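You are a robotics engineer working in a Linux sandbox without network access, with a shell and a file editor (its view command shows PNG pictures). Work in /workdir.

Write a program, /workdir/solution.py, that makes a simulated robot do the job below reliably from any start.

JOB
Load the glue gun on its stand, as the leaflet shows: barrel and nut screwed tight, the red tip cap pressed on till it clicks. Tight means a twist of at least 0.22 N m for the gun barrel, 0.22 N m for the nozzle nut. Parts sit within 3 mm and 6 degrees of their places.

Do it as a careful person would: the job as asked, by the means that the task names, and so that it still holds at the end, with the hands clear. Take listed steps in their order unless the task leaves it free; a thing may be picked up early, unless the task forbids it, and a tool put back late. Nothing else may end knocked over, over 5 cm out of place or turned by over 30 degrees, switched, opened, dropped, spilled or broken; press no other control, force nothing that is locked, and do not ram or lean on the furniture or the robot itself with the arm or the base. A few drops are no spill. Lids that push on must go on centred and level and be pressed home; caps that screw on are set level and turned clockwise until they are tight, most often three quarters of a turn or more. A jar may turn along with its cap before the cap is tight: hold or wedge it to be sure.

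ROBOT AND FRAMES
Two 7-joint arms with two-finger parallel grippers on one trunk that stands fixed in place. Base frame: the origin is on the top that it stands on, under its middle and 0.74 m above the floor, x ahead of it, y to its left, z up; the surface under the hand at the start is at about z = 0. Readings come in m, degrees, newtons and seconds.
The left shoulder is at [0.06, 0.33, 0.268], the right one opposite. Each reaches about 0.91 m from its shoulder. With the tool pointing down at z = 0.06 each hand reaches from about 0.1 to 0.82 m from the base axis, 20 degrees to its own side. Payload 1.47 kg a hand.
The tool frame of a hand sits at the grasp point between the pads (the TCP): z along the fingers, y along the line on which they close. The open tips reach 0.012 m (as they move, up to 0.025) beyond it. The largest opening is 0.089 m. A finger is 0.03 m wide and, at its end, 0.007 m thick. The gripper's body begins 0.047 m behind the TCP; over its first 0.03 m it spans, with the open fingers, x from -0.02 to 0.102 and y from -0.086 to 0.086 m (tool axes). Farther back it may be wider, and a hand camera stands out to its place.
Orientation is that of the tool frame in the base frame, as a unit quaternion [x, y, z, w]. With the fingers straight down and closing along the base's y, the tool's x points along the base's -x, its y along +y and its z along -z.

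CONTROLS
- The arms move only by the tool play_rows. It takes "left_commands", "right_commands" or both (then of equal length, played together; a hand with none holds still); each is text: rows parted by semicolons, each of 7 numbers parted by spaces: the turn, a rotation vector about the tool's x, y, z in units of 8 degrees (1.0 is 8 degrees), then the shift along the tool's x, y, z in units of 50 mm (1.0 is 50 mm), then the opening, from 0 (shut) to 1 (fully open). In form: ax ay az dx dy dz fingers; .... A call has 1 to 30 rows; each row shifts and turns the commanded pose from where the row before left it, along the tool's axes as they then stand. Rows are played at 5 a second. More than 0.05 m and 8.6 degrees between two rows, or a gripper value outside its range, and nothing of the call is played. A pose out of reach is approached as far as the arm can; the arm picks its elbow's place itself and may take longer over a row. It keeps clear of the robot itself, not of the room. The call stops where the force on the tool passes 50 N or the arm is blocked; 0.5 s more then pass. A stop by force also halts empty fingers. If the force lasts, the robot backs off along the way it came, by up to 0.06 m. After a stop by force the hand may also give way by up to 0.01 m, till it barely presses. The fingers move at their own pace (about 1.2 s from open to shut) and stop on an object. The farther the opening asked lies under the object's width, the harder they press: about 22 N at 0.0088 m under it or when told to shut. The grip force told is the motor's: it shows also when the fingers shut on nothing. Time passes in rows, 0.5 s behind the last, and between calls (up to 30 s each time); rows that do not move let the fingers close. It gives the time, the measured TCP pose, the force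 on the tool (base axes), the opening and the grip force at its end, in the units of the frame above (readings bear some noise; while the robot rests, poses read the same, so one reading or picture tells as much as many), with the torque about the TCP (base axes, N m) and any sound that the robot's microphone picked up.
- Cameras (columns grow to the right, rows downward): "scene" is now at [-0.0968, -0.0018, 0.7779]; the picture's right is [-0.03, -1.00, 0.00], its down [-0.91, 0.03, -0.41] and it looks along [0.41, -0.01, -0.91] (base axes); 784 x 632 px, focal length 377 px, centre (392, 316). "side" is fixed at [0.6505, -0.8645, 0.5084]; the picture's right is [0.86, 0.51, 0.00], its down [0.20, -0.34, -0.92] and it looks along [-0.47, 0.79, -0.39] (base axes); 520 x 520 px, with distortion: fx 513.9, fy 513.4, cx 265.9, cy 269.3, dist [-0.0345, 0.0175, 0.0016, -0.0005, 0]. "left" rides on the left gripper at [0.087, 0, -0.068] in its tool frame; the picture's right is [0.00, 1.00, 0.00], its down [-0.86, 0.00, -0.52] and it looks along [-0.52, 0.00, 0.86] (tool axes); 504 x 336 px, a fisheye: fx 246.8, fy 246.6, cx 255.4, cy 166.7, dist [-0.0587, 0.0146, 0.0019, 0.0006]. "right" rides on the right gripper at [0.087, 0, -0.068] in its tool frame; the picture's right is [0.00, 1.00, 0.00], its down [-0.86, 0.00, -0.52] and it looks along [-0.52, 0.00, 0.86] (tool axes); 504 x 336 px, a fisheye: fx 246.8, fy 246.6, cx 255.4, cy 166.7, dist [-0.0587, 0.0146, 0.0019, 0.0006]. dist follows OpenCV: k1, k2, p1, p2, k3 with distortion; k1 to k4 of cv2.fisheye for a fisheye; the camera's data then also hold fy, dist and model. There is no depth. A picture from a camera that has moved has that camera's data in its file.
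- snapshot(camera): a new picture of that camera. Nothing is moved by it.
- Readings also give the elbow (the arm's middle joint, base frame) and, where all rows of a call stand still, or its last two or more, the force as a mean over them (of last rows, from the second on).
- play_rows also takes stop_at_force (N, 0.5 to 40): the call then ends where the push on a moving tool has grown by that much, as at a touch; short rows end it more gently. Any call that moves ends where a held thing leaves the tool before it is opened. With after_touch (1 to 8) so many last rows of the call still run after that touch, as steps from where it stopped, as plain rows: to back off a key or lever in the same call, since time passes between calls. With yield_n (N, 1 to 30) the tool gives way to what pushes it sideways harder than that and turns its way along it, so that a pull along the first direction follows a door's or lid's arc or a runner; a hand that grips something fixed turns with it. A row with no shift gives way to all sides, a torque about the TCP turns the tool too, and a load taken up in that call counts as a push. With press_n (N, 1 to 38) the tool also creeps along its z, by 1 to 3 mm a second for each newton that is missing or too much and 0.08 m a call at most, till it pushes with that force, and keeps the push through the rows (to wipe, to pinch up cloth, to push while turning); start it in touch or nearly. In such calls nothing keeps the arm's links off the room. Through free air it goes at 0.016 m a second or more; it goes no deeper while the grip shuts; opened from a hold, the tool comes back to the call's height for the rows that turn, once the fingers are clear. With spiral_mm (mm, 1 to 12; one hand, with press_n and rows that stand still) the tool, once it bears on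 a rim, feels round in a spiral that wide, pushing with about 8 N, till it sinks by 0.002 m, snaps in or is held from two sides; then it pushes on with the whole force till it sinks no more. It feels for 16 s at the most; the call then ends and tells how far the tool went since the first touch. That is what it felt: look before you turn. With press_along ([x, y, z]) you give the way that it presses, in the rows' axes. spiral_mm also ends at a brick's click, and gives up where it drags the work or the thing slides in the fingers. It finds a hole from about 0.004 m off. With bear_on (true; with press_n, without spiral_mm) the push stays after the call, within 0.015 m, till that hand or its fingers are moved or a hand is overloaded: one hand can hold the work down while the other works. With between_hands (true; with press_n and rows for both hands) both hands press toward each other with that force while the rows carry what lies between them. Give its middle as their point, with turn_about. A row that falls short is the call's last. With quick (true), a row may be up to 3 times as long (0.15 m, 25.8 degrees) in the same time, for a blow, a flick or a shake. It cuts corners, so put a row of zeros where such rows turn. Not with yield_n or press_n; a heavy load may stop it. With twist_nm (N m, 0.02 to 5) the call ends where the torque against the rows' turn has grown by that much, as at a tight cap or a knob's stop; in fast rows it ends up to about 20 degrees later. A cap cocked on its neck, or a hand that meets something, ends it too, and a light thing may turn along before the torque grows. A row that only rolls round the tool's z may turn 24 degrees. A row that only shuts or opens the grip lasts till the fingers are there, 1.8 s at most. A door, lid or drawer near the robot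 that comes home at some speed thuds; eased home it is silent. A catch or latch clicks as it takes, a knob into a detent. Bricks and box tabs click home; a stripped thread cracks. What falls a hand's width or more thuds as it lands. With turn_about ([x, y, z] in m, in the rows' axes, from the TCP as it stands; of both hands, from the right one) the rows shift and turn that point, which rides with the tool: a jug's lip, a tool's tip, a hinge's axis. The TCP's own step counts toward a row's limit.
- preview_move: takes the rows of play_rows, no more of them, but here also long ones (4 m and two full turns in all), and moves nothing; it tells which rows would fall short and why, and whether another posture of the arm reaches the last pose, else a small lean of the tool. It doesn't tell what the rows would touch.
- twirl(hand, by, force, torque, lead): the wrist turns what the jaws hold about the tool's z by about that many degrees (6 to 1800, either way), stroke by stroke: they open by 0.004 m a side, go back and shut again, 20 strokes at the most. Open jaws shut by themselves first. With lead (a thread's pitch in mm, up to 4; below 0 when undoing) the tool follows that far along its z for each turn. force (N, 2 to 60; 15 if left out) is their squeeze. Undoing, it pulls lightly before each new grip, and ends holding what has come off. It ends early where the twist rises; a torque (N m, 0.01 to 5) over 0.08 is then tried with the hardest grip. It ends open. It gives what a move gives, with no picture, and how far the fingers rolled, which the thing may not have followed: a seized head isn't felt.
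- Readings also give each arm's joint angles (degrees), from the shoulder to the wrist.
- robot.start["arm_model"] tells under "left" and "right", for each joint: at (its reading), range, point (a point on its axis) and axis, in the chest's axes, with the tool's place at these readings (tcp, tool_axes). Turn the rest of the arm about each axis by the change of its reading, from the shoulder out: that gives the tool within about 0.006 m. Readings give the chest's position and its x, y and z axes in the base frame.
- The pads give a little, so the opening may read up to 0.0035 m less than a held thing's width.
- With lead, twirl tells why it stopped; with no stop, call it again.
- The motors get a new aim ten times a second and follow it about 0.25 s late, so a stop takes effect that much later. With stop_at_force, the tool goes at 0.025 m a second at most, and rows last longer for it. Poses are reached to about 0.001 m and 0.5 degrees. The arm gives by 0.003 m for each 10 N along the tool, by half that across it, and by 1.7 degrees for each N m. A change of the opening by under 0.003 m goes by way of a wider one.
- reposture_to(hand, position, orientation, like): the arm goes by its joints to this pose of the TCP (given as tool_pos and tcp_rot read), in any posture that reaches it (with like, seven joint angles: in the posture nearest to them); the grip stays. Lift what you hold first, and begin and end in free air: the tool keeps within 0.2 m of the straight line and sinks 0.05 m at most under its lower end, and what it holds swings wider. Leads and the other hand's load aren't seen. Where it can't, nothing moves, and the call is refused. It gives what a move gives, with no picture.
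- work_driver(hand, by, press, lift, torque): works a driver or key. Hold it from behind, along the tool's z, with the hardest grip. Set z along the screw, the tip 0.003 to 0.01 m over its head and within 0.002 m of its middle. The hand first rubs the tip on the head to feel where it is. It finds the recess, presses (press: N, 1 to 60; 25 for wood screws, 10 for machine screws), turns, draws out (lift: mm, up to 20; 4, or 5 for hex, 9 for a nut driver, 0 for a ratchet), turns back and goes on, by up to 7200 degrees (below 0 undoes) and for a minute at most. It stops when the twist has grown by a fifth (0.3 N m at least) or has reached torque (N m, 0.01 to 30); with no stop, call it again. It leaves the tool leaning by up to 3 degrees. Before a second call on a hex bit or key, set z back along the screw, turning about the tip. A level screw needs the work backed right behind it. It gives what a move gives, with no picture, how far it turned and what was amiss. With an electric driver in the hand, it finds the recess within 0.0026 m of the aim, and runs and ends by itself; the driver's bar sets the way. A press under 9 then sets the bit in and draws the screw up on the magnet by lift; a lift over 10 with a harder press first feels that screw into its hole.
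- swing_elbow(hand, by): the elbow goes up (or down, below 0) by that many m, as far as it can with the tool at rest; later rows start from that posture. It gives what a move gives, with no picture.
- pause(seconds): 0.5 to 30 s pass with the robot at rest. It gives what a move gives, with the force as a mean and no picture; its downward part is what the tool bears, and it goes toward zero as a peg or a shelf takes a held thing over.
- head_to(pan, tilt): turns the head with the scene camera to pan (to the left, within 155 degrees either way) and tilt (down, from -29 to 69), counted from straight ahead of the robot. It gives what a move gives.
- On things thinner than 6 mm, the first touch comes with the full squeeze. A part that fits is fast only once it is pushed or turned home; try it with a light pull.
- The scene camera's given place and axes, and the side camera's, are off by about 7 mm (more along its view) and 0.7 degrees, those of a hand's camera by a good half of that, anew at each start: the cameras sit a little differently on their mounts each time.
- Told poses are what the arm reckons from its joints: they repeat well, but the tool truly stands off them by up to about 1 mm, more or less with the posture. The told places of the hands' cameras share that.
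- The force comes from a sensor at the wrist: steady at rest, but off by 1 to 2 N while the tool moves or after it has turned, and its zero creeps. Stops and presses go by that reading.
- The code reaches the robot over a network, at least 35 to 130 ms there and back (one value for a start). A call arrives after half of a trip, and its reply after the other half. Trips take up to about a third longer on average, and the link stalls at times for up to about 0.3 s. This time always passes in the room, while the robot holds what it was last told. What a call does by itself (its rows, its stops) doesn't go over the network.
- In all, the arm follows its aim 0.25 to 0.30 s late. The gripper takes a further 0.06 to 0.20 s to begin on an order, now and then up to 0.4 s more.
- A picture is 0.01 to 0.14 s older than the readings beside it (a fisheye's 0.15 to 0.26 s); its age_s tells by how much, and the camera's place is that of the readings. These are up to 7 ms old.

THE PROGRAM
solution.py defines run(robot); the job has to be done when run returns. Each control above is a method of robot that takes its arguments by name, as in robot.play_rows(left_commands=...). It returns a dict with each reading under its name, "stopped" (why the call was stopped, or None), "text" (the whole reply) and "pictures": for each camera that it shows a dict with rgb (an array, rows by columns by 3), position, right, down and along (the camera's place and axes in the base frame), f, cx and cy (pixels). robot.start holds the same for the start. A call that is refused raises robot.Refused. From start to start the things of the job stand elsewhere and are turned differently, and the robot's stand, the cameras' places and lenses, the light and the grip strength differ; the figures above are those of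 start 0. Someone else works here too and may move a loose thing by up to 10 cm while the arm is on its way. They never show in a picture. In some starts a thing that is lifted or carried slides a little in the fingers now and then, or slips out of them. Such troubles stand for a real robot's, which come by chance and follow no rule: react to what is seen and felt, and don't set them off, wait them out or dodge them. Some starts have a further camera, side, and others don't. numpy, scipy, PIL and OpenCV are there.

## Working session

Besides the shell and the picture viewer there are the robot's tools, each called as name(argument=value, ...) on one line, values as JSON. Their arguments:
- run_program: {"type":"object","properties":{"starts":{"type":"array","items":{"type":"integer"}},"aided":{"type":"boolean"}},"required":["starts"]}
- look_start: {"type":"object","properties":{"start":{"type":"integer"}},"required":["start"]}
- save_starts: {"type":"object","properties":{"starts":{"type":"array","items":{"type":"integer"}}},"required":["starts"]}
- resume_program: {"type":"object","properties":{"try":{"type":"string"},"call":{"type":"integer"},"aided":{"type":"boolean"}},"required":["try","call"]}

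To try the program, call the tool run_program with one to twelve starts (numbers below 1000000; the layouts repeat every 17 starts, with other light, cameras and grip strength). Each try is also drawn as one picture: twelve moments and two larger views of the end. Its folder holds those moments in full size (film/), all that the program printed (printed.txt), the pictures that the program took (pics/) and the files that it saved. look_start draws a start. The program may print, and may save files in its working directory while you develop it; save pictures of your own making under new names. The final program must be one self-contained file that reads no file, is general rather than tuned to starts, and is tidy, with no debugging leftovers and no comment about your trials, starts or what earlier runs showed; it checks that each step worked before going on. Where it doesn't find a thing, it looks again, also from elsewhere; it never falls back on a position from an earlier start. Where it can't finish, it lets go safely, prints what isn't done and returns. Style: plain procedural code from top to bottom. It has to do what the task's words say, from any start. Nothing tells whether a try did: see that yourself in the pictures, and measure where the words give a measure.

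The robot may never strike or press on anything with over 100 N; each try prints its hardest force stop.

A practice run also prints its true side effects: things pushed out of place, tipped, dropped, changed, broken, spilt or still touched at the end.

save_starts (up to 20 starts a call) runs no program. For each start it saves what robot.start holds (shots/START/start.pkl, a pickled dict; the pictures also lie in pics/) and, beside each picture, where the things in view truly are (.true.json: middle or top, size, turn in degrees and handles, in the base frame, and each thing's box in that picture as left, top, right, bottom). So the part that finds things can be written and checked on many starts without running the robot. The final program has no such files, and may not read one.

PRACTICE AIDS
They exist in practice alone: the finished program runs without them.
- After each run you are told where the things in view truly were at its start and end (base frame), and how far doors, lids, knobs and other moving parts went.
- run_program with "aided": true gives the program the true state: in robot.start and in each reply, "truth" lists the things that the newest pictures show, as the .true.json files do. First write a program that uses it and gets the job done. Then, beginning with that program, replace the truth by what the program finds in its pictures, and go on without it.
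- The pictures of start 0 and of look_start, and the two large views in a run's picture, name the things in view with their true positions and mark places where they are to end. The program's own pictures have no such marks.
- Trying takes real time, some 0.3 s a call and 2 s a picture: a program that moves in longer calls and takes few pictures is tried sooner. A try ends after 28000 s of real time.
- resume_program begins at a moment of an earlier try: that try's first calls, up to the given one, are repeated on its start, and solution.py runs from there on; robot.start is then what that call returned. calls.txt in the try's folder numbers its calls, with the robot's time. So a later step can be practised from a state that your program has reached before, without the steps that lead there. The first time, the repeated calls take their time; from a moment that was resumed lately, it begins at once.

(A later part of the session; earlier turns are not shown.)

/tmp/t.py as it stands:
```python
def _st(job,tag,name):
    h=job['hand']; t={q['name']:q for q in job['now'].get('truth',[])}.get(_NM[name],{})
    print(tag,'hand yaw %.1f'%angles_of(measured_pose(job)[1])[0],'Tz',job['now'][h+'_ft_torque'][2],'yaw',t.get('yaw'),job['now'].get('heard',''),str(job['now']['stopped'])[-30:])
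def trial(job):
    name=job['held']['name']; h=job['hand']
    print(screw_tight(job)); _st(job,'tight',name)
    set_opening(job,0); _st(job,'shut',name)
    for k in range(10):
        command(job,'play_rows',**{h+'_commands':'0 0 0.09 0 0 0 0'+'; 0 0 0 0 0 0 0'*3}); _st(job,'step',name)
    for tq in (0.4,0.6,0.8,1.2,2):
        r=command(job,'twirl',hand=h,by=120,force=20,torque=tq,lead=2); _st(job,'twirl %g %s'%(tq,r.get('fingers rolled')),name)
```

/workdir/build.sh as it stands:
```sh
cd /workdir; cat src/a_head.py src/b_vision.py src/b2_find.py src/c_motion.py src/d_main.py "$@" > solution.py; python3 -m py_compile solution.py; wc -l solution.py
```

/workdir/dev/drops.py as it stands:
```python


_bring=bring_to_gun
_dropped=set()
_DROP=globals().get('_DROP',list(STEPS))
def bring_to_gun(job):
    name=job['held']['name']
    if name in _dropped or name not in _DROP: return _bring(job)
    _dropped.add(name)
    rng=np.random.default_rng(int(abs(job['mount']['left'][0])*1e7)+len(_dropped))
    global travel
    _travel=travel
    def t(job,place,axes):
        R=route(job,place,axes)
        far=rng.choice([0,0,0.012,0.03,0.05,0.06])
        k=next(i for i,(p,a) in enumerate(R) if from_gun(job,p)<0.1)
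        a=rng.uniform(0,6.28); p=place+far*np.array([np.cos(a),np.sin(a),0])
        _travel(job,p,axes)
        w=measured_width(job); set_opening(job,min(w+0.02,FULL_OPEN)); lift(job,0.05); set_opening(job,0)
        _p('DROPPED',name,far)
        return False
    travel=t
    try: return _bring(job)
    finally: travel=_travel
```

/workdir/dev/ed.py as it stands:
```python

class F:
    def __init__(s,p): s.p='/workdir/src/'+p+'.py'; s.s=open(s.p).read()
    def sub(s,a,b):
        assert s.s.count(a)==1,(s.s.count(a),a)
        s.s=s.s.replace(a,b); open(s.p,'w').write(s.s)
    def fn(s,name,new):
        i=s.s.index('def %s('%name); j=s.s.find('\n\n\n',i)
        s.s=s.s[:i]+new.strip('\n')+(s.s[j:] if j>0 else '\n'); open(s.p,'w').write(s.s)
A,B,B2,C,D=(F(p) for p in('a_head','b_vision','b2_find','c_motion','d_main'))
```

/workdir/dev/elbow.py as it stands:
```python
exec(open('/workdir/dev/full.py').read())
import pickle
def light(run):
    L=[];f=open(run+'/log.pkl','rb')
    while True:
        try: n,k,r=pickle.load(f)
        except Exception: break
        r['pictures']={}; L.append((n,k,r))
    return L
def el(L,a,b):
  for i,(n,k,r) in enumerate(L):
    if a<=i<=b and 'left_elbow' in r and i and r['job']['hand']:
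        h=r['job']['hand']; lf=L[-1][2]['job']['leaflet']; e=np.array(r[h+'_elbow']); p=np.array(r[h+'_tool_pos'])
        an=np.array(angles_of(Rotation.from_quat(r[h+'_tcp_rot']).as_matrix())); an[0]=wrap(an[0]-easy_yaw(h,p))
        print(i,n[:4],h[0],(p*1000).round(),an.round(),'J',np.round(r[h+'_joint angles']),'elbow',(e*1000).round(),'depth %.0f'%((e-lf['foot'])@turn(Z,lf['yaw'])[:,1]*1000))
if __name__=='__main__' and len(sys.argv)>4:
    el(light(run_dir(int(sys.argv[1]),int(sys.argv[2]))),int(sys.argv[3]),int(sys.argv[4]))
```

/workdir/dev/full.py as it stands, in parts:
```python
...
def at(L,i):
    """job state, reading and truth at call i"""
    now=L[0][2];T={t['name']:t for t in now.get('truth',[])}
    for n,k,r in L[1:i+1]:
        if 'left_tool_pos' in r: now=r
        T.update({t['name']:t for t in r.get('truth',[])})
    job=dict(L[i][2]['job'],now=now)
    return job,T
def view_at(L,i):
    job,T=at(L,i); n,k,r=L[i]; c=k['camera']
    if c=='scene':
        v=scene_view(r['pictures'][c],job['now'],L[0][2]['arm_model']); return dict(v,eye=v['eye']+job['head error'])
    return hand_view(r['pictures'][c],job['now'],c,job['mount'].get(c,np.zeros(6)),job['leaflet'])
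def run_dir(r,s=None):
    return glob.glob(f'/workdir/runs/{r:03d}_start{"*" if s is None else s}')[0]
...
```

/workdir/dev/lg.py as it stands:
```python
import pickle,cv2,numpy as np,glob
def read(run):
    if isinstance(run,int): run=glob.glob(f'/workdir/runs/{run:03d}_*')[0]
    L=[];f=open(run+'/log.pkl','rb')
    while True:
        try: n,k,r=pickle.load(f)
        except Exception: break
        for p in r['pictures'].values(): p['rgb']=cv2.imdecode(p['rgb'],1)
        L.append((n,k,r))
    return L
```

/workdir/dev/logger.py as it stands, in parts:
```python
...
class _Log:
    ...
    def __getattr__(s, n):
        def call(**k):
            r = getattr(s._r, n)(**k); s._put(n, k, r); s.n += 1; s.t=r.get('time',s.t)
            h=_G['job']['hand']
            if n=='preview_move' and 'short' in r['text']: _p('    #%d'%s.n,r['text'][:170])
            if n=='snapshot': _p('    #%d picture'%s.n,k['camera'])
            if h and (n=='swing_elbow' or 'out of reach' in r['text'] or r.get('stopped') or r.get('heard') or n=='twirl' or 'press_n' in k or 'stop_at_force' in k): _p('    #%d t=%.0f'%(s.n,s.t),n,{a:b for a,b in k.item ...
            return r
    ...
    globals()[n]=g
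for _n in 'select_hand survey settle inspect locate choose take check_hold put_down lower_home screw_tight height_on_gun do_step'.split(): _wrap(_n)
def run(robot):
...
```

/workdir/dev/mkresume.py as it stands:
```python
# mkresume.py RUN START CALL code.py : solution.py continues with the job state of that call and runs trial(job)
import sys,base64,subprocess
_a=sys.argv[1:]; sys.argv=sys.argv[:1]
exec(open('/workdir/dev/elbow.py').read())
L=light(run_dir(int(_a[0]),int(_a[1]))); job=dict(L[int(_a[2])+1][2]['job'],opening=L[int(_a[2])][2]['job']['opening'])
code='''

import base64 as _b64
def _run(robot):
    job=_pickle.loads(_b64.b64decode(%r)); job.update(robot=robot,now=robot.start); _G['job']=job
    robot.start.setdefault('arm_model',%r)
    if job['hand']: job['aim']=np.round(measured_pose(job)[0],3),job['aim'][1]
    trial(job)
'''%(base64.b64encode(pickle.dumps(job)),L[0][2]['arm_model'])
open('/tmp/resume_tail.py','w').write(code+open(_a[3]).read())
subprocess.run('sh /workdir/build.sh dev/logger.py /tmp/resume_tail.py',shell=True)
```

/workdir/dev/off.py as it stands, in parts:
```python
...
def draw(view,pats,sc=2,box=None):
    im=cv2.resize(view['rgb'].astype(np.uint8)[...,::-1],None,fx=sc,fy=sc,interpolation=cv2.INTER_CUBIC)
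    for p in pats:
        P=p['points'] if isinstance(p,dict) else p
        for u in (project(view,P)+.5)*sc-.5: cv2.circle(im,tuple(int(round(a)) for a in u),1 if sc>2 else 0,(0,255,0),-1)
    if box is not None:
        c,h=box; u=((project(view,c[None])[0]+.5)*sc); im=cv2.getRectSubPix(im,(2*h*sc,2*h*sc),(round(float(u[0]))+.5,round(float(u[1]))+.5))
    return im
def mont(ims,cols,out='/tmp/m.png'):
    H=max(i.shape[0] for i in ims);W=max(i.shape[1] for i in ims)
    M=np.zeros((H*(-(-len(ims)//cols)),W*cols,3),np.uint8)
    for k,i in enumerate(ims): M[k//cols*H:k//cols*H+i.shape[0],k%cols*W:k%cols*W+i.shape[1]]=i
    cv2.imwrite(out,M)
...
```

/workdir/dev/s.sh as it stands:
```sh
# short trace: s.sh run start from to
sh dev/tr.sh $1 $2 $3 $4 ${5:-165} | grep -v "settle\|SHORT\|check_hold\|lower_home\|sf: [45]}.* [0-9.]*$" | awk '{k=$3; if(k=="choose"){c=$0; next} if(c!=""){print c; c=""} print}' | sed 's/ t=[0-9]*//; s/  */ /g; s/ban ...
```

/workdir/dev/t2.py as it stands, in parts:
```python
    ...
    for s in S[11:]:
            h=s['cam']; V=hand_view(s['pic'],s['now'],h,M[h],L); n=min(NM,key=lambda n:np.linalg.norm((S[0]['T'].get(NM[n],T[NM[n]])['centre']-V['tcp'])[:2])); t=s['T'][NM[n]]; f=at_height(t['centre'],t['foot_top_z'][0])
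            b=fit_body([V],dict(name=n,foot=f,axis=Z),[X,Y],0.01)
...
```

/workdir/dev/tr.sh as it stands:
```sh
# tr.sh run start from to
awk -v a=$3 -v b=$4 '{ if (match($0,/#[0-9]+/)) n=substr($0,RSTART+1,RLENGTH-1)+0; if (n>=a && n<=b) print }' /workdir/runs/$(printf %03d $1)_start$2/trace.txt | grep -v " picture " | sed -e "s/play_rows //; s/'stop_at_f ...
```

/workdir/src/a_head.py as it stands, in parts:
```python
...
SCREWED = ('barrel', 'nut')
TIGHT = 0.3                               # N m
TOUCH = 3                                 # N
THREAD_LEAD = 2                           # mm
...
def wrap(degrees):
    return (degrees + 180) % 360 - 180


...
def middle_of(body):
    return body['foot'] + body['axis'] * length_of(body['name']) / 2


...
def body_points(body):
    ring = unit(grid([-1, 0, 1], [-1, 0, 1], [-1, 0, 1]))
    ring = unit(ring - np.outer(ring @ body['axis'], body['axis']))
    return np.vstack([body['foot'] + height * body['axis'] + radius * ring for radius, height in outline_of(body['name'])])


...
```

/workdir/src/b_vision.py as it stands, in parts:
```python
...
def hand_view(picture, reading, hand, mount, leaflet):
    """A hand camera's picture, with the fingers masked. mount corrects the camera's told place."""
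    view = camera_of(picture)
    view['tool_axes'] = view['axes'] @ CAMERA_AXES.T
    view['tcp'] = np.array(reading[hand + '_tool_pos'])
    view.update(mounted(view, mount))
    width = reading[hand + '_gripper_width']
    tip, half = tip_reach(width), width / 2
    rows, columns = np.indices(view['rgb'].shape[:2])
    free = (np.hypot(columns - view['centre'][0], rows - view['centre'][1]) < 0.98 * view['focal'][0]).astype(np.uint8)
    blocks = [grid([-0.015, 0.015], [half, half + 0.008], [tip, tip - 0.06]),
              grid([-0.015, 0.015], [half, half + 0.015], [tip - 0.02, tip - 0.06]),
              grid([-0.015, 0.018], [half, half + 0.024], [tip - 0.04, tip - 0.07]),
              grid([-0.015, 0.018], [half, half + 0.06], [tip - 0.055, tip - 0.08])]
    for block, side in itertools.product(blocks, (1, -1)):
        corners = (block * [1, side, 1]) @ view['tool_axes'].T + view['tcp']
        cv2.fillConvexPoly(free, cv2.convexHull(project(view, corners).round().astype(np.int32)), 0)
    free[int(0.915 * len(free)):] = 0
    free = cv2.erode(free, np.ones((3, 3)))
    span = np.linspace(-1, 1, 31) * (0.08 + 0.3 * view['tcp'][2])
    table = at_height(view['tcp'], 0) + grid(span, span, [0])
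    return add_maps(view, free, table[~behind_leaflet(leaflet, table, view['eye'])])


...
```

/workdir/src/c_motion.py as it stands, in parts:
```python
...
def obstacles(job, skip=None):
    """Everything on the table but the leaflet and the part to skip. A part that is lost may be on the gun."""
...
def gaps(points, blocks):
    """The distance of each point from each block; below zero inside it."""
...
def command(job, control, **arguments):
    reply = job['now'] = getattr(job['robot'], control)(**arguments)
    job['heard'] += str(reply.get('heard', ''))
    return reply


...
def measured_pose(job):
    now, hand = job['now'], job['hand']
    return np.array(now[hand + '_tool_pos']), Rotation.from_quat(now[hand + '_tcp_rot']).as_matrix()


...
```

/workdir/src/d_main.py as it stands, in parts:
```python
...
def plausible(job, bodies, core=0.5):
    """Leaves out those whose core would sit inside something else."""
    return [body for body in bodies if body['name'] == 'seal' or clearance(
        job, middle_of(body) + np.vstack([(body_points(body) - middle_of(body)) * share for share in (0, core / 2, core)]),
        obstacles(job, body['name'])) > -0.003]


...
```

resume_program(try="015_start8", call=123, aided=true)

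```text
start 8: the program ran to its end; ended at 416 s after 18 calls; force stops 0; side effects: none; picture: runs/018_start8/film.png
truly, at the start (base frame, m): pusher disc middle [0.378, 0.266, 0.009], turned 149.0 degrees; short glue cartridge middle [0.521, 0.369, 0.051], turned 13.0 degrees; neck seal middle [0.212, -0.056, 0.015], turned -128.0 degrees; bead nozzle middle [0.301, 0.256, 0.034], turned 31.0 degrees; gun barrel middle [0.509, 0.193, 0.05], turned -22.0 degrees; nozzle nut middle [0.374, 0.054, 0.015], turned -5.0 degrees; tip cap middle [0.392, 0.216, 0.01], turned -121.0 degrees; leaflet middle [0.603, 0.022, 0.133], turned -132.0 degrees
truly, at the end (base frame, m): pusher disc middle [0.31, 0.143, 0.061], turned 53.0 degrees; short glue cartridge middle [0.31, 0.143, 0.103], turned -63.0 degrees; neck seal middle [0.212, -0.056, 0.015], turned -128.0 degrees; bead nozzle middle [0.301, 0.256, 0.034], turned 31.0 degrees; gun barrel middle [0.31, 0.143, 0.091], turned -86.0 degrees; nozzle nut middle [0.374, 0.054, 0.015], turned -5.0 degrees; tip cap middle [0.392, 0.216, 0.01], turned -121.0 degrees; leaflet middle [0.603, 0.022, 0.133], turned -132.0 degrees
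True
tight hand yaw 13.7 Tz 0.06 yaw -83.0  t rose to the torque asked for
shut hand yaw 13.8 Tz 0.08 yaw -83.0  None
step hand yaw 13.7 Tz 0.32 yaw -83.0  None
step hand yaw 12.7 Tz 0.43 yaw -84.0  None
step hand yaw 12.2 Tz 0.44 yaw -84.0  None
step hand yaw 11.4 Tz 0.44 yaw -85.0  None
step hand yaw 10.9 Tz 0.49 yaw -86.0  None
step hand yaw 10.4 Tz 0.64 yaw -86.0  None
step hand yaw 9.8 Tz 0.66 yaw -86.0  None
step hand yaw 9.1 Tz 0.63 yaw -86.0  None
step hand yaw 8.3 Tz 0.62 yaw -86.0  None
step hand yaw 7.3 Tz 0.63 yaw -86.0  None
twirl 0.4 67.0 hand yaw -6.7 Tz 0.06 yaw -86.0  t rose to the torque asked for
twirl 0.6 1.0 hand yaw -8.9 Tz 0.06 yaw -86.0  t rose to the torque asked for
twirl 0.8 120.0 hand yaw -8.3 Tz 0.06 yaw -86.0  None
twirl 1.2 120.0 hand yaw -7.3 Tz 0.05 yaw -86.0  None
twirl 2 120.0 hand yaw -6.5 Tz 0.06 yaw -86.0  None
```

```bash
cd /workdir && sed -i 's/for tq in (0.4,0.6,0.8,1.2,2)/for tq in (0.33,0.36,0.4,0.45,0.5,0.6)/' /tmp/t.py && OMP_NUM_THREADS=1 python3 dev/mkresume.py 13 0 211 /tmp/t.py
```

```text
1390 solution.py
```

resume_program(try="013_start0", call=211, aided=true)

```text
start 0: the program ran to its end; ended at 632 s after 19 calls; force stops 0; side effects: none; picture: runs/019_start0/film.png
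truly, at the start (base frame, m): pusher disc middle [0.275, -0.24, 0.009], turned 161.0 degrees; short glue cartridge middle [0.201, 0.069, 0.051], turned 149.0 degrees; neck seal middle [0.472, -0.192, 0.021], turned -57.0 degrees; bead nozzle middle [0.431, -0.132, 0.034], turned 26.0 degrees; gun barrel middle [0.127, -0.159, 0.05], turned 91.0 degrees; nozzle nut middle [0.369, -0.034, 0.015], turned 4.0 degrees; tip cap middle [0.353, -0.279, 0.01], turned -79.0 degrees; leaflet middle [0.543, 0.029, 0.133], turned -51.0 degrees
truly, at the end (base frame, m): pusher disc middle [0.282, -0.115, 0.061], turned 154.0 degrees; short glue cartridge middle [0.281, -0.114, 0.103], turned 102.0 degrees; neck seal middle [0.282, -0.115, 0.144], turned -158.0 degrees; bead nozzle middle [0.282, -0.115, 0.181], turned 171.0 degrees; gun barrel middle [0.281, -0.115, 0.091], turned 30.0 degrees; nozzle nut middle [0.281, -0.115, 0.147], turned 51.0 degrees; tip cap middle [0.353, -0.279, 0.01], turned -79.0 degrees; leaflet middle [0.543, 0.029, 0.133], turned -51.0 degrees
True
tight hand yaw 96.5 Tz 0.01 yaw 110.0  t rose to the torque asked for
shut hand yaw 96.5 Tz 0.02 yaw 110.0  None
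step hand yaw 96.3 Tz 0.22 yaw 110.0  None
step hand yaw 95.8 Tz 0.36 yaw 110.0  None
step hand yaw 94.9 Tz 0.32 yaw 109.0  None
step hand yaw 94.5 Tz 0.35 yaw 108.0  None
step hand yaw 93.3 Tz 0.33 yaw 107.0  None
step hand yaw 92.7 Tz 0.3 yaw 107.0  None
step hand yaw 92.3 Tz 0.29 yaw 107.0  None
step hand yaw 91.3 Tz 0.33 yaw 106.0  None
step hand yaw 90.8 Tz 0.3 yaw 105.0  None
step hand yaw 89.4 Tz 0.13 yaw 104.0  None
twirl 0.33 16.0 hand yaw 65.7 Tz 0.0 yaw 80.0  t rose to the torque asked for
twirl 0.36 1.0 hand yaw 65.3 Tz 0.01 yaw 80.0  t rose to the torque asked for
twirl 0.4 1.0 hand yaw 64.6 Tz 0.02 yaw 80.0  t rose to the torque asked for
twirl 0.45 0.0 hand yaw 63.3 Tz 0.02 yaw 79.0  t rose to the torque asked for
twirl 0.5 1.0 hand yaw 58.6 Tz -0.01 yaw 76.0  t rose to the torque asked for
twirl 0.6 120.0 hand yaw 59.5 Tz 0.0 yaw 51.0  None
```

```bash
cd /workdir && cat > dev/turns.py <<'E'
import sys
_a=sys.argv[1:]; sys.argv=sys.argv[:1]
exec(open('/workdir/dev/elbow.py').read())
out=[]
for run in _a:
    if not os.path.exists(run+'/log.pkl'): continue
    L=light(run); i=1
    while i<len(L):
        if L[i][0]=='twirl' and 'truth' in L[i][2]:
            j=i
            while j+1<len(L) and L[j+1][0]=='twirl': j+=1
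            T0={t['name']:t for t in L[i-1][2]['truth']}; T1={t['name']:t for t in L[j][2]['truth']}
            h=L[i][1]['hand']; name='barrel' if L[i][2][h+'_gripper_width']>0.057 else 'nut'
            g=lambda T,n,k:T.get(NM[n],{}).get(k,np.nan)
            out.append('%s %s total %.0f end yaw %.0f rolled %s foot %s->%s | nozzle turned %.0f seal %.0f cart %.0f noz z %s tilt %s->%s'%(name,run[5:],1080+wrap(g(T0,name,'yaw')-g(T1,name,'yaw')),g(T1,name,'yaw'),[int(L[q][2].get('fingers rolled',0)) for q in range(i,j+1)],g(T0,name,'foot_top_z'),g(T1,name,'foot_top_z'),wrap(g(T0,'nozzle','yaw')-g(T1,'nozzle','yaw')),wrap(g(T0,'seal','yaw')-g(T1,'seal','yaw')),wrap(g(T0,'cartridge','yaw')-g(T1,'cartridge','yaw')),g(T1,'nozzle','foot_top_z'),g(T0,'nozzle','tilt'),g(T1,'nozzle','tilt')))
            i=j
        i+=1
print('\n'.join(o if o[0]=='n' else o.split('|')[0] for o in sorted(out)).replace('0.','.'))
E
OMP_NUM_THREADS=1 python3 dev/turns.py runs/*
```

```text
barrel 007_start3 total 1186 end yaw 173 rolled [85] foot [.042, .142]->[.041, .141] 
barrel 007_start3 total 970 end yaw -81 rolled [970] foot [.047, .147]->[.042, .142] 
barrel 010_start3 total 1077 end yaw -161 rolled [900, 154] foot [.047, .147]->[.041, .141] 
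barrel 011_start0 total 1078 end yaw 79 rolled [900, 155] foot [.047, .147]->[.041, .141] 
barrel 011_start12 total 1076 end yaw -149 rolled [900, 154] foot [.047, .147]->[.041, .141] 
barrel 011_start14 total 1075 end yaw -102 rolled [900, 154] foot [.047, .147]->[.041, .141] 
barrel 012_start18 total 1076 end yaw 10 rolled [900, 154] foot [.047, .147]->[.041, .141] 
barrel 012_start25 total 1073 end yaw -64 rolled [900, 173] foot [.047, .147]->[.041, .141] 
barrel 012_start28 total 1074 end yaw -123 rolled [900, 139] foot [.047, .147]->[.041, .141] 
barrel 013_start0 total 1082 end yaw 30 rolled [900, 154] foot [.047, .147]->[.041, .141] 
barrel 013_start14 total 1089 end yaw -89 rolled [900, 154] foot [.047, .148]->[.041, .141] 
barrel 013_start2 total 1079 end yaw -53 rolled [900, 154] foot [.047, .147]->[.041, .141] 
barrel 013_start6 total 1073 end yaw -27 rolled [900, 153] foot [.047, .147]->[.041, .141] 
barrel 015_start8 total 1098 end yaw -88 rolled [900, 155, 1, 2, 1, 2, 0, 1, 1, 0] foot [.048, .148]->[.041, .141] 
barrel 018_start8 total 1080 end yaw -86 rolled [67, 1, 120, 120, 120] foot [.041, .141]->[.041, .141] 
barrel 018_start8 total 1093 end yaw -83 rolled [900, 156] foot [.048, .148]->[.041, .141] 
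nut 007_start3 total 1015 end yaw -94 rolled [970] foot [.141, .171]->[.133, .162] | nozzle turned 73 seal -37 cart 0 noz z [.147, .215] tilt 2->0
nut 007_start3 total 1225 end yaw 121 rolled [148] foot [.133, .162]->[.132, .161] | nozzle turned 52 seal 47 cart 0 noz z [.147, .215] tilt 0->0
nut 011_start12 total 942 end yaw 108 rolled [900, 339] foot [.139, .169]->[.132, .161] | nozzle turned 50 seal -67 cart 1 noz z [.147, .215] tilt 1->0
nut 012_start28 total 945 end yaw -68 rolled [900, 383] foot [.14, .169]->[.132, .161] | nozzle turned -94 seal 145 cart 2 noz z [.147, .215] tilt 0->0
nut 013_start0 total 931 end yaw 118 rolled [900, 310] foot [.14, .169]->[.132, .161] | nozzle turned -27 seal -121 cart 0 noz z [.147, .215] tilt 0->0
nut 013_start14 total 934 end yaw 89 rolled [900, 288] foot [.14, .17]->[.132, .161] | nozzle turned -19 seal -107 cart 0 noz z [.147, .215] tilt 6->0
nut 013_start2 total 934 end yaw 56 rolled [900, 335] foot [.141, .17]->[.132, .161] | nozzle turned -25 seal 146 cart 2 noz z [.147, .215] tilt 0->0
nut 013_start6 total 935 end yaw 84 rolled [900, 356] foot [.137, .173]->[.132, .161] | nozzle turned -56 seal -138 cart 6 noz z [.147, .215] tilt 13->0
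nut 015_start8 total 957 end yaw 141 rolled [608, 390, 86, 1, 1, 1, 1, 1, 1, 1, 0] foot [.138, .168]->[.132, .161] | nozzle turned 66 seal -36 cart 0 noz z [.147, .215] tilt 0->0
nut 019_start0 total 1133 end yaw 51 rolled [16, 1, 1, 0, 1, 120] foot [.132, .161]->[.132, .161] | nozzle turned 2 seal 2 cart 0 noz z [.147, .215] tilt 0->0
nut 019_start0 total 939 end yaw 110 rolled [900, 329] foot [.14, .169]->[.132, .161] | nozzle turned -55 seal -156 cart 0 noz z [.147, .215] tilt 0->0
```

```bash
cd /workdir && cat > /tmp/e.py <<'E'
exec(open('dev/ed.py').read())
D.fn('screw_tight','''
def screw(job, by, torque):
    """Turns the part clockwise. Gives why the turning stopped early, if it did."""
    reply = command(job, 'twirl', hand=job['hand'], by=by, force=20, torque=torque, lead=THREAD_LEAD)
    job['aim'] = measured_pose(job)
    return reply['stopped']


def screw_tight(job):
    """Screws the part on till it is tight, then snugs it against its stop. Gives whether it got tight."""
    for _ in range(4):
        stopped = screw(job, 900, TIGHT)
        if stopped:
            break
    if 'torque asked' not in str(stopped):
        return False
    screw(job, 60, SNUG)
    return True
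''')
A.sub("TIGHT = 0.3                               # N m","TIGHT, SNUG = 0.3, 0.4                    # N m")
E
python3 /tmp/e.py; sh build.sh dev/logger.py dev/drops.py
```

```text
1404 solution.py
```

run_program(starts=[4,31,19,18], aided=true)

```text
start 4: the program ran to its end; ended at 638 s after 277 calls; force stops 0; side effects: none; picture: runs/020_start4/film.png
truly, at the start (base frame, m): pusher disc middle [0.169, -0.059, 0.009], turned -147.0 degrees; short glue cartridge middle [0.3, 0.029, 0.051], turned -105.0 degrees; neck seal middle [0.46, -0.18, 0.027], turned -45.0 degrees; bead nozzle middle [0.53, -0.168, 0.034], turned -32.0 degrees; gun barrel middle [0.155, 0.067, 0.05], turned -141.0 degrees; nozzle nut middle [0.403, -0.385, 0.015], turned -114.0 degrees; tip cap middle [0.405, -0.202, 0.01], turned -147.0 degrees; leaflet middle [0.52, 0.04, 0.133], turned -46.0 degrees
truly, at the end (base frame, m): pusher disc middle [0.281, -0.115, 0.061], turned 115.0 degrees; short glue cartridge middle [0.282, -0.115, 0.103], turned 9.0 degrees; neck seal middle [0.46, -0.18, 0.027], turned -45.0 degrees; bead nozzle middle [0.53, -0.168, 0.034], turned -32.0 degrees; gun barrel middle [0.31, -0.167, 0.058], turned -167.0 degrees; nozzle nut middle [0.403, -0.385, 0.015], turned -114.0 degrees; tip cap middle [0.405, -0.202, 0.01], turned -147.0 degrees
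Stopped: neither hand gets there. Not done: barrel, seal, nozzle, nut, cap.

start 31: the program ran to its end; ended at 959 s after 414 calls; force stops 0; side effects: none; picture: runs/020_start31/film.png
truly, at the start (base frame, m): pusher disc middle [0.156, 0.197, 0.009], turned -159.0 degrees; short glue cartridge middle [0.189, -0.229, 0.051], turned 45.0 degrees; neck seal middle [0.471, -0.196, 0.015], turned -52.0 degrees; bead nozzle middle [0.156, -0.066, 0.008], turned 56.0 degrees; gun barrel middle [0.21, 0.029, 0.05], turned -44.0 degrees; nozzle nut middle [0.402, -0.075, 0.015], turned -90.0 degrees; tip cap middle [0.47, -0.286, 0.01], turned -109.0 degrees; leaflet middle [0.506, 0.086, 0.133], turned -46.0 degrees
truly, at the end (base frame, m): pusher disc middle [0.282, -0.115, 0.061], turned 168.0 degrees; short glue cartridge middle [0.282, -0.114, 0.103], turned 102.0 degrees; neck seal middle [0.306, 0.457, 0.011], turned 86.0 degrees; bead nozzle middle [0.156, -0.066, 0.008], turned 56.0 degrees; gun barrel middle [0.281, -0.115, 0.091], turned -102.0 degrees; nozzle nut middle [0.402, -0.075, 0.015], turned -90.0 degrees; tip cap middle [0.47, -0.286, 0.01], turned -109.0 degrees
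Stopped: the seal is nowhere to be seen. Not done: seal, nozzle, nut, cap.

start 19: the program ran to its end; ended at 1130 s after 501 calls; force stops 1, the hardest at 50 N; side effects: none; picture: runs/020_start19/film.png
truly, at the start (base frame, m): pusher disc middle [0.391, -0.08, 0.009], turned -102.0 degrees; short glue cartridge middle [0.144, -0.212, 0.051], turned 131.0 degrees; neck seal middle [0.482, -0.208, 0.015], turned -46.0 degrees; bead nozzle middle [0.349, -0.031, 0.034], turned 64.0 degrees; gun barrel middle [0.19, 0.036, 0.05], turned 3.0 degrees; nozzle nut middle [0.535, -0.325, 0.015], turned 168.0 degrees; tip cap middle [0.369, -0.185, 0.01], turned 144.0 degrees; leaflet middle [0.503, 0.086, 0.133], turned -43.0 degrees
truly, at the end (base frame, m): pusher disc middle [0.282, -0.115, 0.061], turned -48.0 degrees; short glue cartridge middle [0.282, -0.115, 0.103], turned 27.0 degrees; neck seal middle [0.281, -0.115, 0.144], turned -136.0 degrees; bead nozzle middle [0.282, -0.115, 0.181], turned 90.0 degrees; gun barrel middle [0.281, -0.115, 0.091], turned -13.0 degrees; nozzle nut middle [0.281, -0.115, 0.147], turned 20.0 degrees; tip cap middle [0.338, -0.132, 0.018], turned -118.0 degrees
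Stopped: the cap is nowhere to be seen. Not done: cap.

start 18: the program ran to its end; ended at 2043 s after 477 calls; force stops 0; side effects: none; picture: runs/020_start18/film.png
truly, at the start (base frame, m): pusher disc middle [0.343, -0.232, 0.009], turned 28.0 degrees; short glue cartridge middle [0.133, 0.114, 0.051], turned 17.0 degrees; neck seal middle [0.46, -0.18, 0.027], turned -45.0 degrees; bead nozzle middle [0.326, -0.335, 0.034], turned 174.0 degrees; gun barrel middle [0.461, -0.084, 0.05], turned -145.0 degrees; nozzle nut middle [0.355, -0.036, 0.015], turned 24.0 degrees; tip cap middle [0.286, -0.4, 0.01], turned 151.0 degrees; leaflet middle [0.541, 0.062, 0.133], turned -47.0 degrees
truly, at the end (base frame, m): pusher disc middle [0.281, -0.114, 0.061], turned -5.0 degrees; short glue cartridge middle [0.281, -0.114, 0.103], turned 38.0 degrees; neck seal middle [0.46, -0.18, 0.027], turned -45.0 degrees; bead nozzle middle [0.326, -0.335, 0.034], turned 174.0 degrees; gun barrel middle [0.591, -0.606, 0.027], turned -107.0 degrees; nozzle nut middle [0.355, -0.036, 0.015], turned 24.0 degrees; tip cap middle [0.286, -0.4, 0.01], turned 151.0 degrees
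Stopped: the barrel is nowhere to be seen. Not done: barrel, seal, nozzle, nut, cap.
```

```bash
cd /workdir; for s in 4 31 19 18; do echo == $s; grep -n "DROPPED\|do_step\|left the tool" runs/020_start$s/trace.txt | cut -c1-60 | tr '\n' ';' | sed 's/  */ /g; s/-> None cpu [0-9]*//g'; echo; done; sh dev/s.sh 20 4 190 280 150 | cut -c1-150
```

```text
== 4
32:DROPPED disc 0.0;52:#77 t=121 do_step disc ;61:DROPPED cartridge 0.03;127:#173 t=362 do_step cartridge ;137:DROPPED barrel 0.06;
== 31
58:DROPPED disc 0.03;88:#117 t=250 do_step disc ;115:DROPPED cartridge 0.03;164:#218 t=495 do_step cartridge ;174:DROPPED barrel 0.0;197:#258 t=670 do_step barrel ;226:DROPPED seal 0.012;
== 19
32:DROPPED disc 0.0;48:#75 t=122 do_step disc ;74:DROPPED cartridge 0.0;94:#134 t=243 do_step cartridge ;104:DROPPED barrel 0.0;127:#174 t=414 do_step barrel ;140:DROPPED seal 0.06;191:#266 t=578 do_step seal ;200:DROPPED nozzle 0.0;220:#304 t=653 do_step nozzle ;230:DROPPED nut 0.03;283:#379 t=912 do_step nut ;293:DROPPED cap 0.06;
== 18
51:DROPPED disc 0.0;69:#95 t=158 do_step disc ;78:DROPPED cartridge 0.05;101:#139 t=232 do_step cartridge ;111:DROPPED barrel 0.05;
#202 inspect barrel [466 -181 27] False -> False None cpu 30
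#202 inspect barrel [310 -167 311] -> False None cpu 65
#212 inspect barrel [854 -398 27] -> False None cpu 16
 #218 swing_elbow {'hand': 'right', 'by': 0.1} [106 -26 160] F [0.1, 0.1, 0] w 0.0889 0 None OUT OF REACH
#229 inspect barrel [1 98 27] False -> True {barrel [-208 22 27] axis:[1000 0 0] score:0.5637} cpu 28
#229 inspect barrel [63 -0 49] -> True {barrel [-208 22 27] axis:[1000 0 0] score:0.5637} cpu 51
#229 locate barrel -> None cpu 121
```

```bash
cd /workdir && cat > /tmp/a.py <<'E'
from PIL import Image
import glob
ims=[]
for s in (4,31,19,18):
    im=Image.open(f'runs/020_start{s}/film.png'); ims.append(im.crop((72,600,568,1000)).resize((744,600)))
m=Image.new('RGB',(1488,1200))
for i,im in enumerate(ims): m.paste(im,(i%2*744,i//2*600))
m.save('/tmp/m.png')
E
python3 /tmp/a.py
```

```text
(no output)
```

View /tmp/m.png

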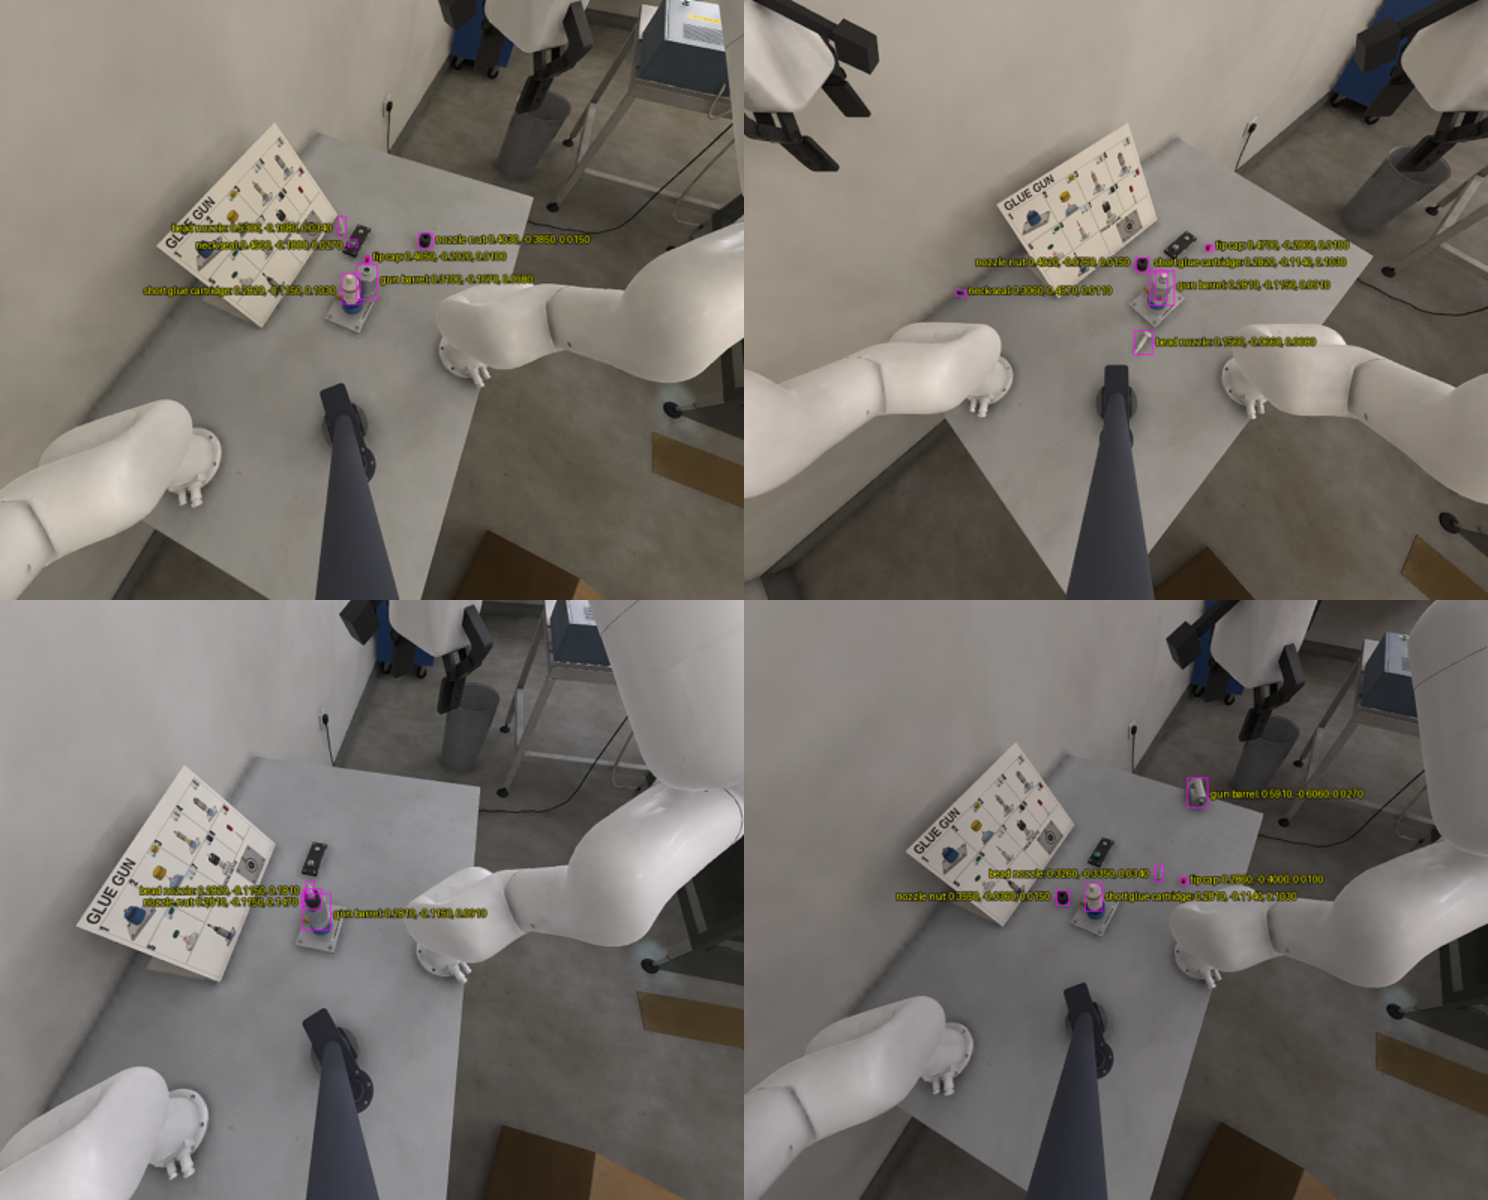

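```bash
cd /workdir && grep -n -B6 -A3 "limit\|blocked" runs/020_start19/trace.txt | grep -v picture | cut -c1-200 | head -30; echo; sh dev/tr.sh 20 19 398 412 150; echo; sh dev/tr.sh 20 4 190 202 150; echo;  sh dev/s.sh 20 18 158 260 150 | grep -v swing
```

```text
70-    #106 t=183 play_rows {'stop_at_force': 5} [341.6 -326.3 70.1] F [0.0, 0.1, 0.0] w 0.054 0.0 None   
72-#108 t=184 take  cartridge -> True | held {cartridge [0.3 0.0 70.2] axis:[-3.8 -0.0 -1000.0] score:0.8395} cpu 6
73-#109 t=184 choose  -> <right [281.0 -115.0 122.0] roll -0 pitch 0 bank 0 cost 0.4 room 69 >  cpu 0
74-DROPPED cartridge 0.0
75:    #115 t=193 play_rows {} [280.9 -114.6 175.4] F [-0.2, 0.0, 0.0] w 0.0356 1.6 stopped in row 3 (right hand): the force on the tool passed its limit at 50 N (the reading   
78-#119 t=196 settle  {cartridge [281.5 -114.1 53.0] score:1.081} -> {cartridge [281.5 -114.1 53.0] score:1.081}  cpu 2

#401 t=949 inspect  cap [340.8 -123.3 318.3] -> False
#411 t=963 inspect  cap [120.0 0.0 0.0] -> False

#195 t=395 settle  {barrel [501.6 -216.0 27.2] axis:[-713.3 700.9 0.0] score:0.6496} -> {barrel [501.6 -216.0 27.2] axis:[-713.3 700.9 0.0] score:0.64
#195 t=395 settle  {barrel [309.0 -165.5 0.0] score:0.4914} -> {barrel [311.2 -167.5 7.8] score:0.6331}
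#195 t=395 settle  {barrel [308.4 -165.6 99.7] axis:[-0.0 -0.0 -1000.0] score:0.4711} -> {score:0}
#195 t=395 settle  {barrel [276.3 -72.3 27.2] axis:[771.6 636.1 0.0] score:0.422} -> {barrel [276.3 -72.3 27.2] axis:[771.6 636.1 0.0] score:0.422}
#202 t=438 settle  {barrel [308.2 -169.3 99.7] axis:[-0.0 -0.0 -1000.0] score:0.5222} -> {barrel [308.2 -169.3 99.7] axis:[-0.0 -0.0 -1000.0] score:0.
#202 t=438 settle  {barrel [316.3 -163.8 0.0] score:0.4562} -> {barrel [316.3 -163.8 0.0] score:0.4562}
#202 t=438 settle  {barrel [352.6 -98.8 27.2] axis:[642.8 766.0 0.0] score:0.45} -> {barrel [352.6 -98.8 27.2] axis:[642.8 766.0 0.0] score:0.45}
#202 t=438 settle  {barrel [357.5 -107.8 27.2] axis:[-700.9 -713.3 0.0] score:0.4134} -> {barrel [357.5 -107.8 27.2] axis:[-700.9 -713.3 0.0] score:0.
#202 t=438 inspect  barrel [466.0 -181.0 27.2] False -> False None cpu 30
#202 t=438 inspect  barrel [310.1 -167.2 311.1] -> False None cpu 65

#161 inspect barrel [329 -125 309] -> False None cpu 36
#178 inspect barrel [476 -714 27] False -> False None cpu 21
#178 inspect barrel [585 -607 27] -> False None cpu 48
#184 inspect barrel [819 -500 27] -> False None cpu 11
#201 inspect barrel [28 95 27] False -> False None cpu 33
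#201 inspect barrel [65 3 27] -> False None cpu 57
#207 inspect barrel [210 330 0] -> False None cpu 23
#216 inspect barrel [210 -330 0] -> False None cpu 31
#222 inspect barrel [250 -180 0] -> False None cpu 26
#228 inspect barrel [250 0 0] -> False None cpu 30
#235 inspect barrel [420 -180 0] -> False None cpu 36
#247 inspect barrel [501 -101 27] False -> False None cpu 33
#247 inspect barrel [420 0 0] -> False None cpu 60
#259 inspect barrel [475 -223 27] False -> False None cpu 35
#259 inspect barrel [420 -360 0] -> False None cpu 65
```

```bash
cd /workdir && cat dev/off.py | head -60; cat > /tmp/a.py <<'E'
exec(open('/workdir/dev/full.py').read())
L=read(run_dir(20,4))
job,T=at(L,195); job['held']=None
b=dict(name='barrel',foot=np.array([501.6,-216,27.2])/1000,axis=np.array([-.7133,.7009,0]),score=1)
print(job['rack'],plausible(job,[b],0.9))
P=middle_of(b)+(body_points(b)-middle_of(b))*.9
print(P[:,2].min(),gaps(P,obstacles(job,'barrel')).min(0).round(4))
print([i for i in range(180,230) if L[i][0]=='snapshot'])
E
OMP_NUM_THREADS=1 python3 /tmp/a.py
```

```text
import sys,pickle,json,glob,os,time
sys.path.insert(0,'/workdir/dev')
from lg import read
for f in ('a_head','b_vision','b2_find'):
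    if os.path.exists(f'/workdir/src/{f}.py'): exec(compile(open(f'/workdir/src/{f}.py').read(),f'/workdir/src/{f}.py','exec'))
np.set_printoptions(precision=2,suppress=True,linewidth=200)
cv2.setNumThreads(1)
NM={'disc':'pusher disc','cartridge':'short glue cartridge','barrel':'gun barrel','seal':'neck seal','nozzle':'bead nozzle','nut':'nozzle nut','cap':'tip cap'}
def shots(run):
    L=read(run if isinstance(run,int) else '/workdir/runs/'+run.split('/')[-1]); now=L[0][2]; out=[]; T={t['name']:t for t in now.get('truth',[])}
    for i,(n,k,r) in enumerate(L[1:],1):
        if 'left_tool_pos' in r: now=r
        T=dict(T,**{t['name']:t for t in r.get('truth',[])})
        if n=='snapshot': out.append(dict(i=i,cam=k['camera'],pic=r['pictures'][k['camera']],now=now,T=T))
    return L[0][2],out
def true_leaflet(T):
    t=T['leaflet']; return dict(yaw=t['yaw'],foot=at_height(t['centre'],0)-0.085*turn(Z,t['yaw'])[:,1])
def draw(view,pats,sc=2,box=None):
    im=cv2.resize(view['rgb'].astype(np.uint8)[...,::-1],None,fx=sc,fy=sc,interpolation=cv2.INTER_CUBIC)
    for p in pats:
        P=p['points'] if isinstance(p,dict) else p
        for u in (project(view,P)+.5)*sc-.5: cv2.circle(im,tuple(int(round(a)) for a in u),1 if sc>2 else 0,(0,255,0),-1)
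    if box is not None:
        c,h=box; u=((project(view,c[None])[0]+.5)*sc); im=cv2.getRectSubPix(im,(2*h*sc,2*h*sc),(round(float(u[0]))+.5,round(float(u[1]))+.5))
    return im
def mont(ims,cols,out='/tmp/m.png'):
    H=max(i.shape[0] for i in ims);W=max(i.shape[1] for i in ims)
    M=np.zeros((H*(-(-len(ims)//cols)),W*cols,3),np.uint8)
    for k,i in enumerate(ims): M[k//cols*H:k//cols*H+i.shape[0],k%cols*W:k%cols*W+i.shape[1]]=i
    cv2.imwrite(out,M)
RUNS=sorted(os.path.basename(r) for r in glob.glob('/workdir/runs/00[89]_start*'))
def closeups(n,runs=RUNS):
  for run in runs:
    st,S=shots(run); L=true_leaflet(S[-1]['T']); M,G=pickle.load(open(f'/workdir/runs/{run}/cal.pkl','rb'))
    for s in S[11:]:
        h=s['cam']; t=s['T'].get(NM[n])
        if t and np.linalg.norm((np.array(t['centre'])-s['now'][h+'_tool_pos'])[:2])<0.01:
            yield run,hand_view(s['pic'],s['now'],h,M[h],L),t,dict(name=n,foot=at_height(t['centre'],t['foot_top_z'][0]),axis=Z)
{'foot': array([ 0.48, -0.2 ,  0.  ]), 'yaw': np.float64(-45.0), 'score': np.float64(0.6282478774245999)} []
0.0027200000000244806 [ 0.4   0.44  0.54  0.55  0.33  0.34  0.07  0.13  0.12  0.13  0.15 -0.01 -0.    0.02  0.13  0.13  0.14  0.14  0.03  0.16  0.02  0.02]
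[180, 184, 192, 195, 199, 202, 205, 209, 212, 216, 220, 226, 229]
```

```bash
cd /workdir && grep "^#195" runs/020_start4/trace.txt | cut -c1-250;  grep "^#229" runs/020_start4/trace.txt | cut -c1-250; cat > /tmp/a.py <<'E'
exec(open('/workdir/dev/full.py').read())
L=read(run_dir(20,4))
ims=[draw(view_at(L,i),[],1) for i in (192,195,199,202)]
L=read(run_dir(20,18)); I=[i for i in range(162,180) if L[i][0]=='snapshot' and L[i][1]['camera']!='scene']
ims+=[draw(view_at(L,i),[],1) for i in I[:2]]
L=read(run_dir(20,19)); I=[i for i in range(394,402) if L[i][0]=='snapshot' and L[i][1]['camera']!='scene']
ims+=[draw(view_at(L,i),[],1) for i in I[-2:]]
mont(ims,3)
E
OMP_NUM_THREADS=1 python3 /tmp/a.py
```

```text
#195 t=395 settle  {barrel [501.6 -216.0 27.2] axis:[-713.3 700.9 0.0] score:0.6496} -> {barrel [501.6 -216.0 27.2] axis:[-713.3 700.9 0.0] score:0.6496}  cpu 0
#195 t=395 settle  {barrel [309.0 -165.5 0.0] score:0.4914} -> {barrel [311.2 -167.5 7.8] score:0.6331}  cpu 1
#195 t=395 settle  {barrel [308.4 -165.6 99.7] axis:[-0.0 -0.0 -1000.0] score:0.4711} -> {score:0}  cpu 1
#195 t=395 settle  {barrel [276.3 -72.3 27.2] axis:[771.6 636.1 0.0] score:0.422} -> {barrel [276.3 -72.3 27.2] axis:[771.6 636.1 0.0] score:0.422}  cpu 0
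#229 t=584 settle  {barrel [-208.5 22.4 27.2] axis:[1000.0 0.0 0.0] score:0.5637} -> {barrel [-208.5 22.4 27.2] axis:[1000.0 0.0 0.0] score:0.5637}  cpu 0
#229 t=584 settle  {barrel [-151.2 150.4 27.2] axis:[662.6 749.0 0.0] score:0.3964} -> {barrel [-151.2 150.4 27.2] axis:[662.6 749.0 0.0] score:0.3964}  cpu 0
#229 t=584 settle  {barrel [58.4 191.7 27.2] axis:[-771.6 636.1 0.0] score:0.3542} -> {barrel [58.4 191.7 27.2] axis:[-771.6 636.1 0.0] score:0.3542}  cpu 0
#229 t=584 settle  {barrel [-14.3 252.1 27.2] axis:[766.0 -642.8 0.0] score:0.3422} -> {barrel [-14.3 252.1 27.2] axis:[766.0 -642.8 0.0] score:0.3422}  cpu 0
#229 t=584 inspect  barrel [1.9 98.3 27.2] False -> True {barrel [-208.5 22.4 27.2] axis:[1000.0 0.0 0.0] score:0.5637} cpu 28
#229 t=584 inspect  barrel [63.2 -0.7 49.9] -> True {barrel [-208.5 22.4 27.2] axis:[1000.0 0.0 0.0] score:0.5637} cpu 51
#229 t=584 locate  barrel -> None  cpu 121
```

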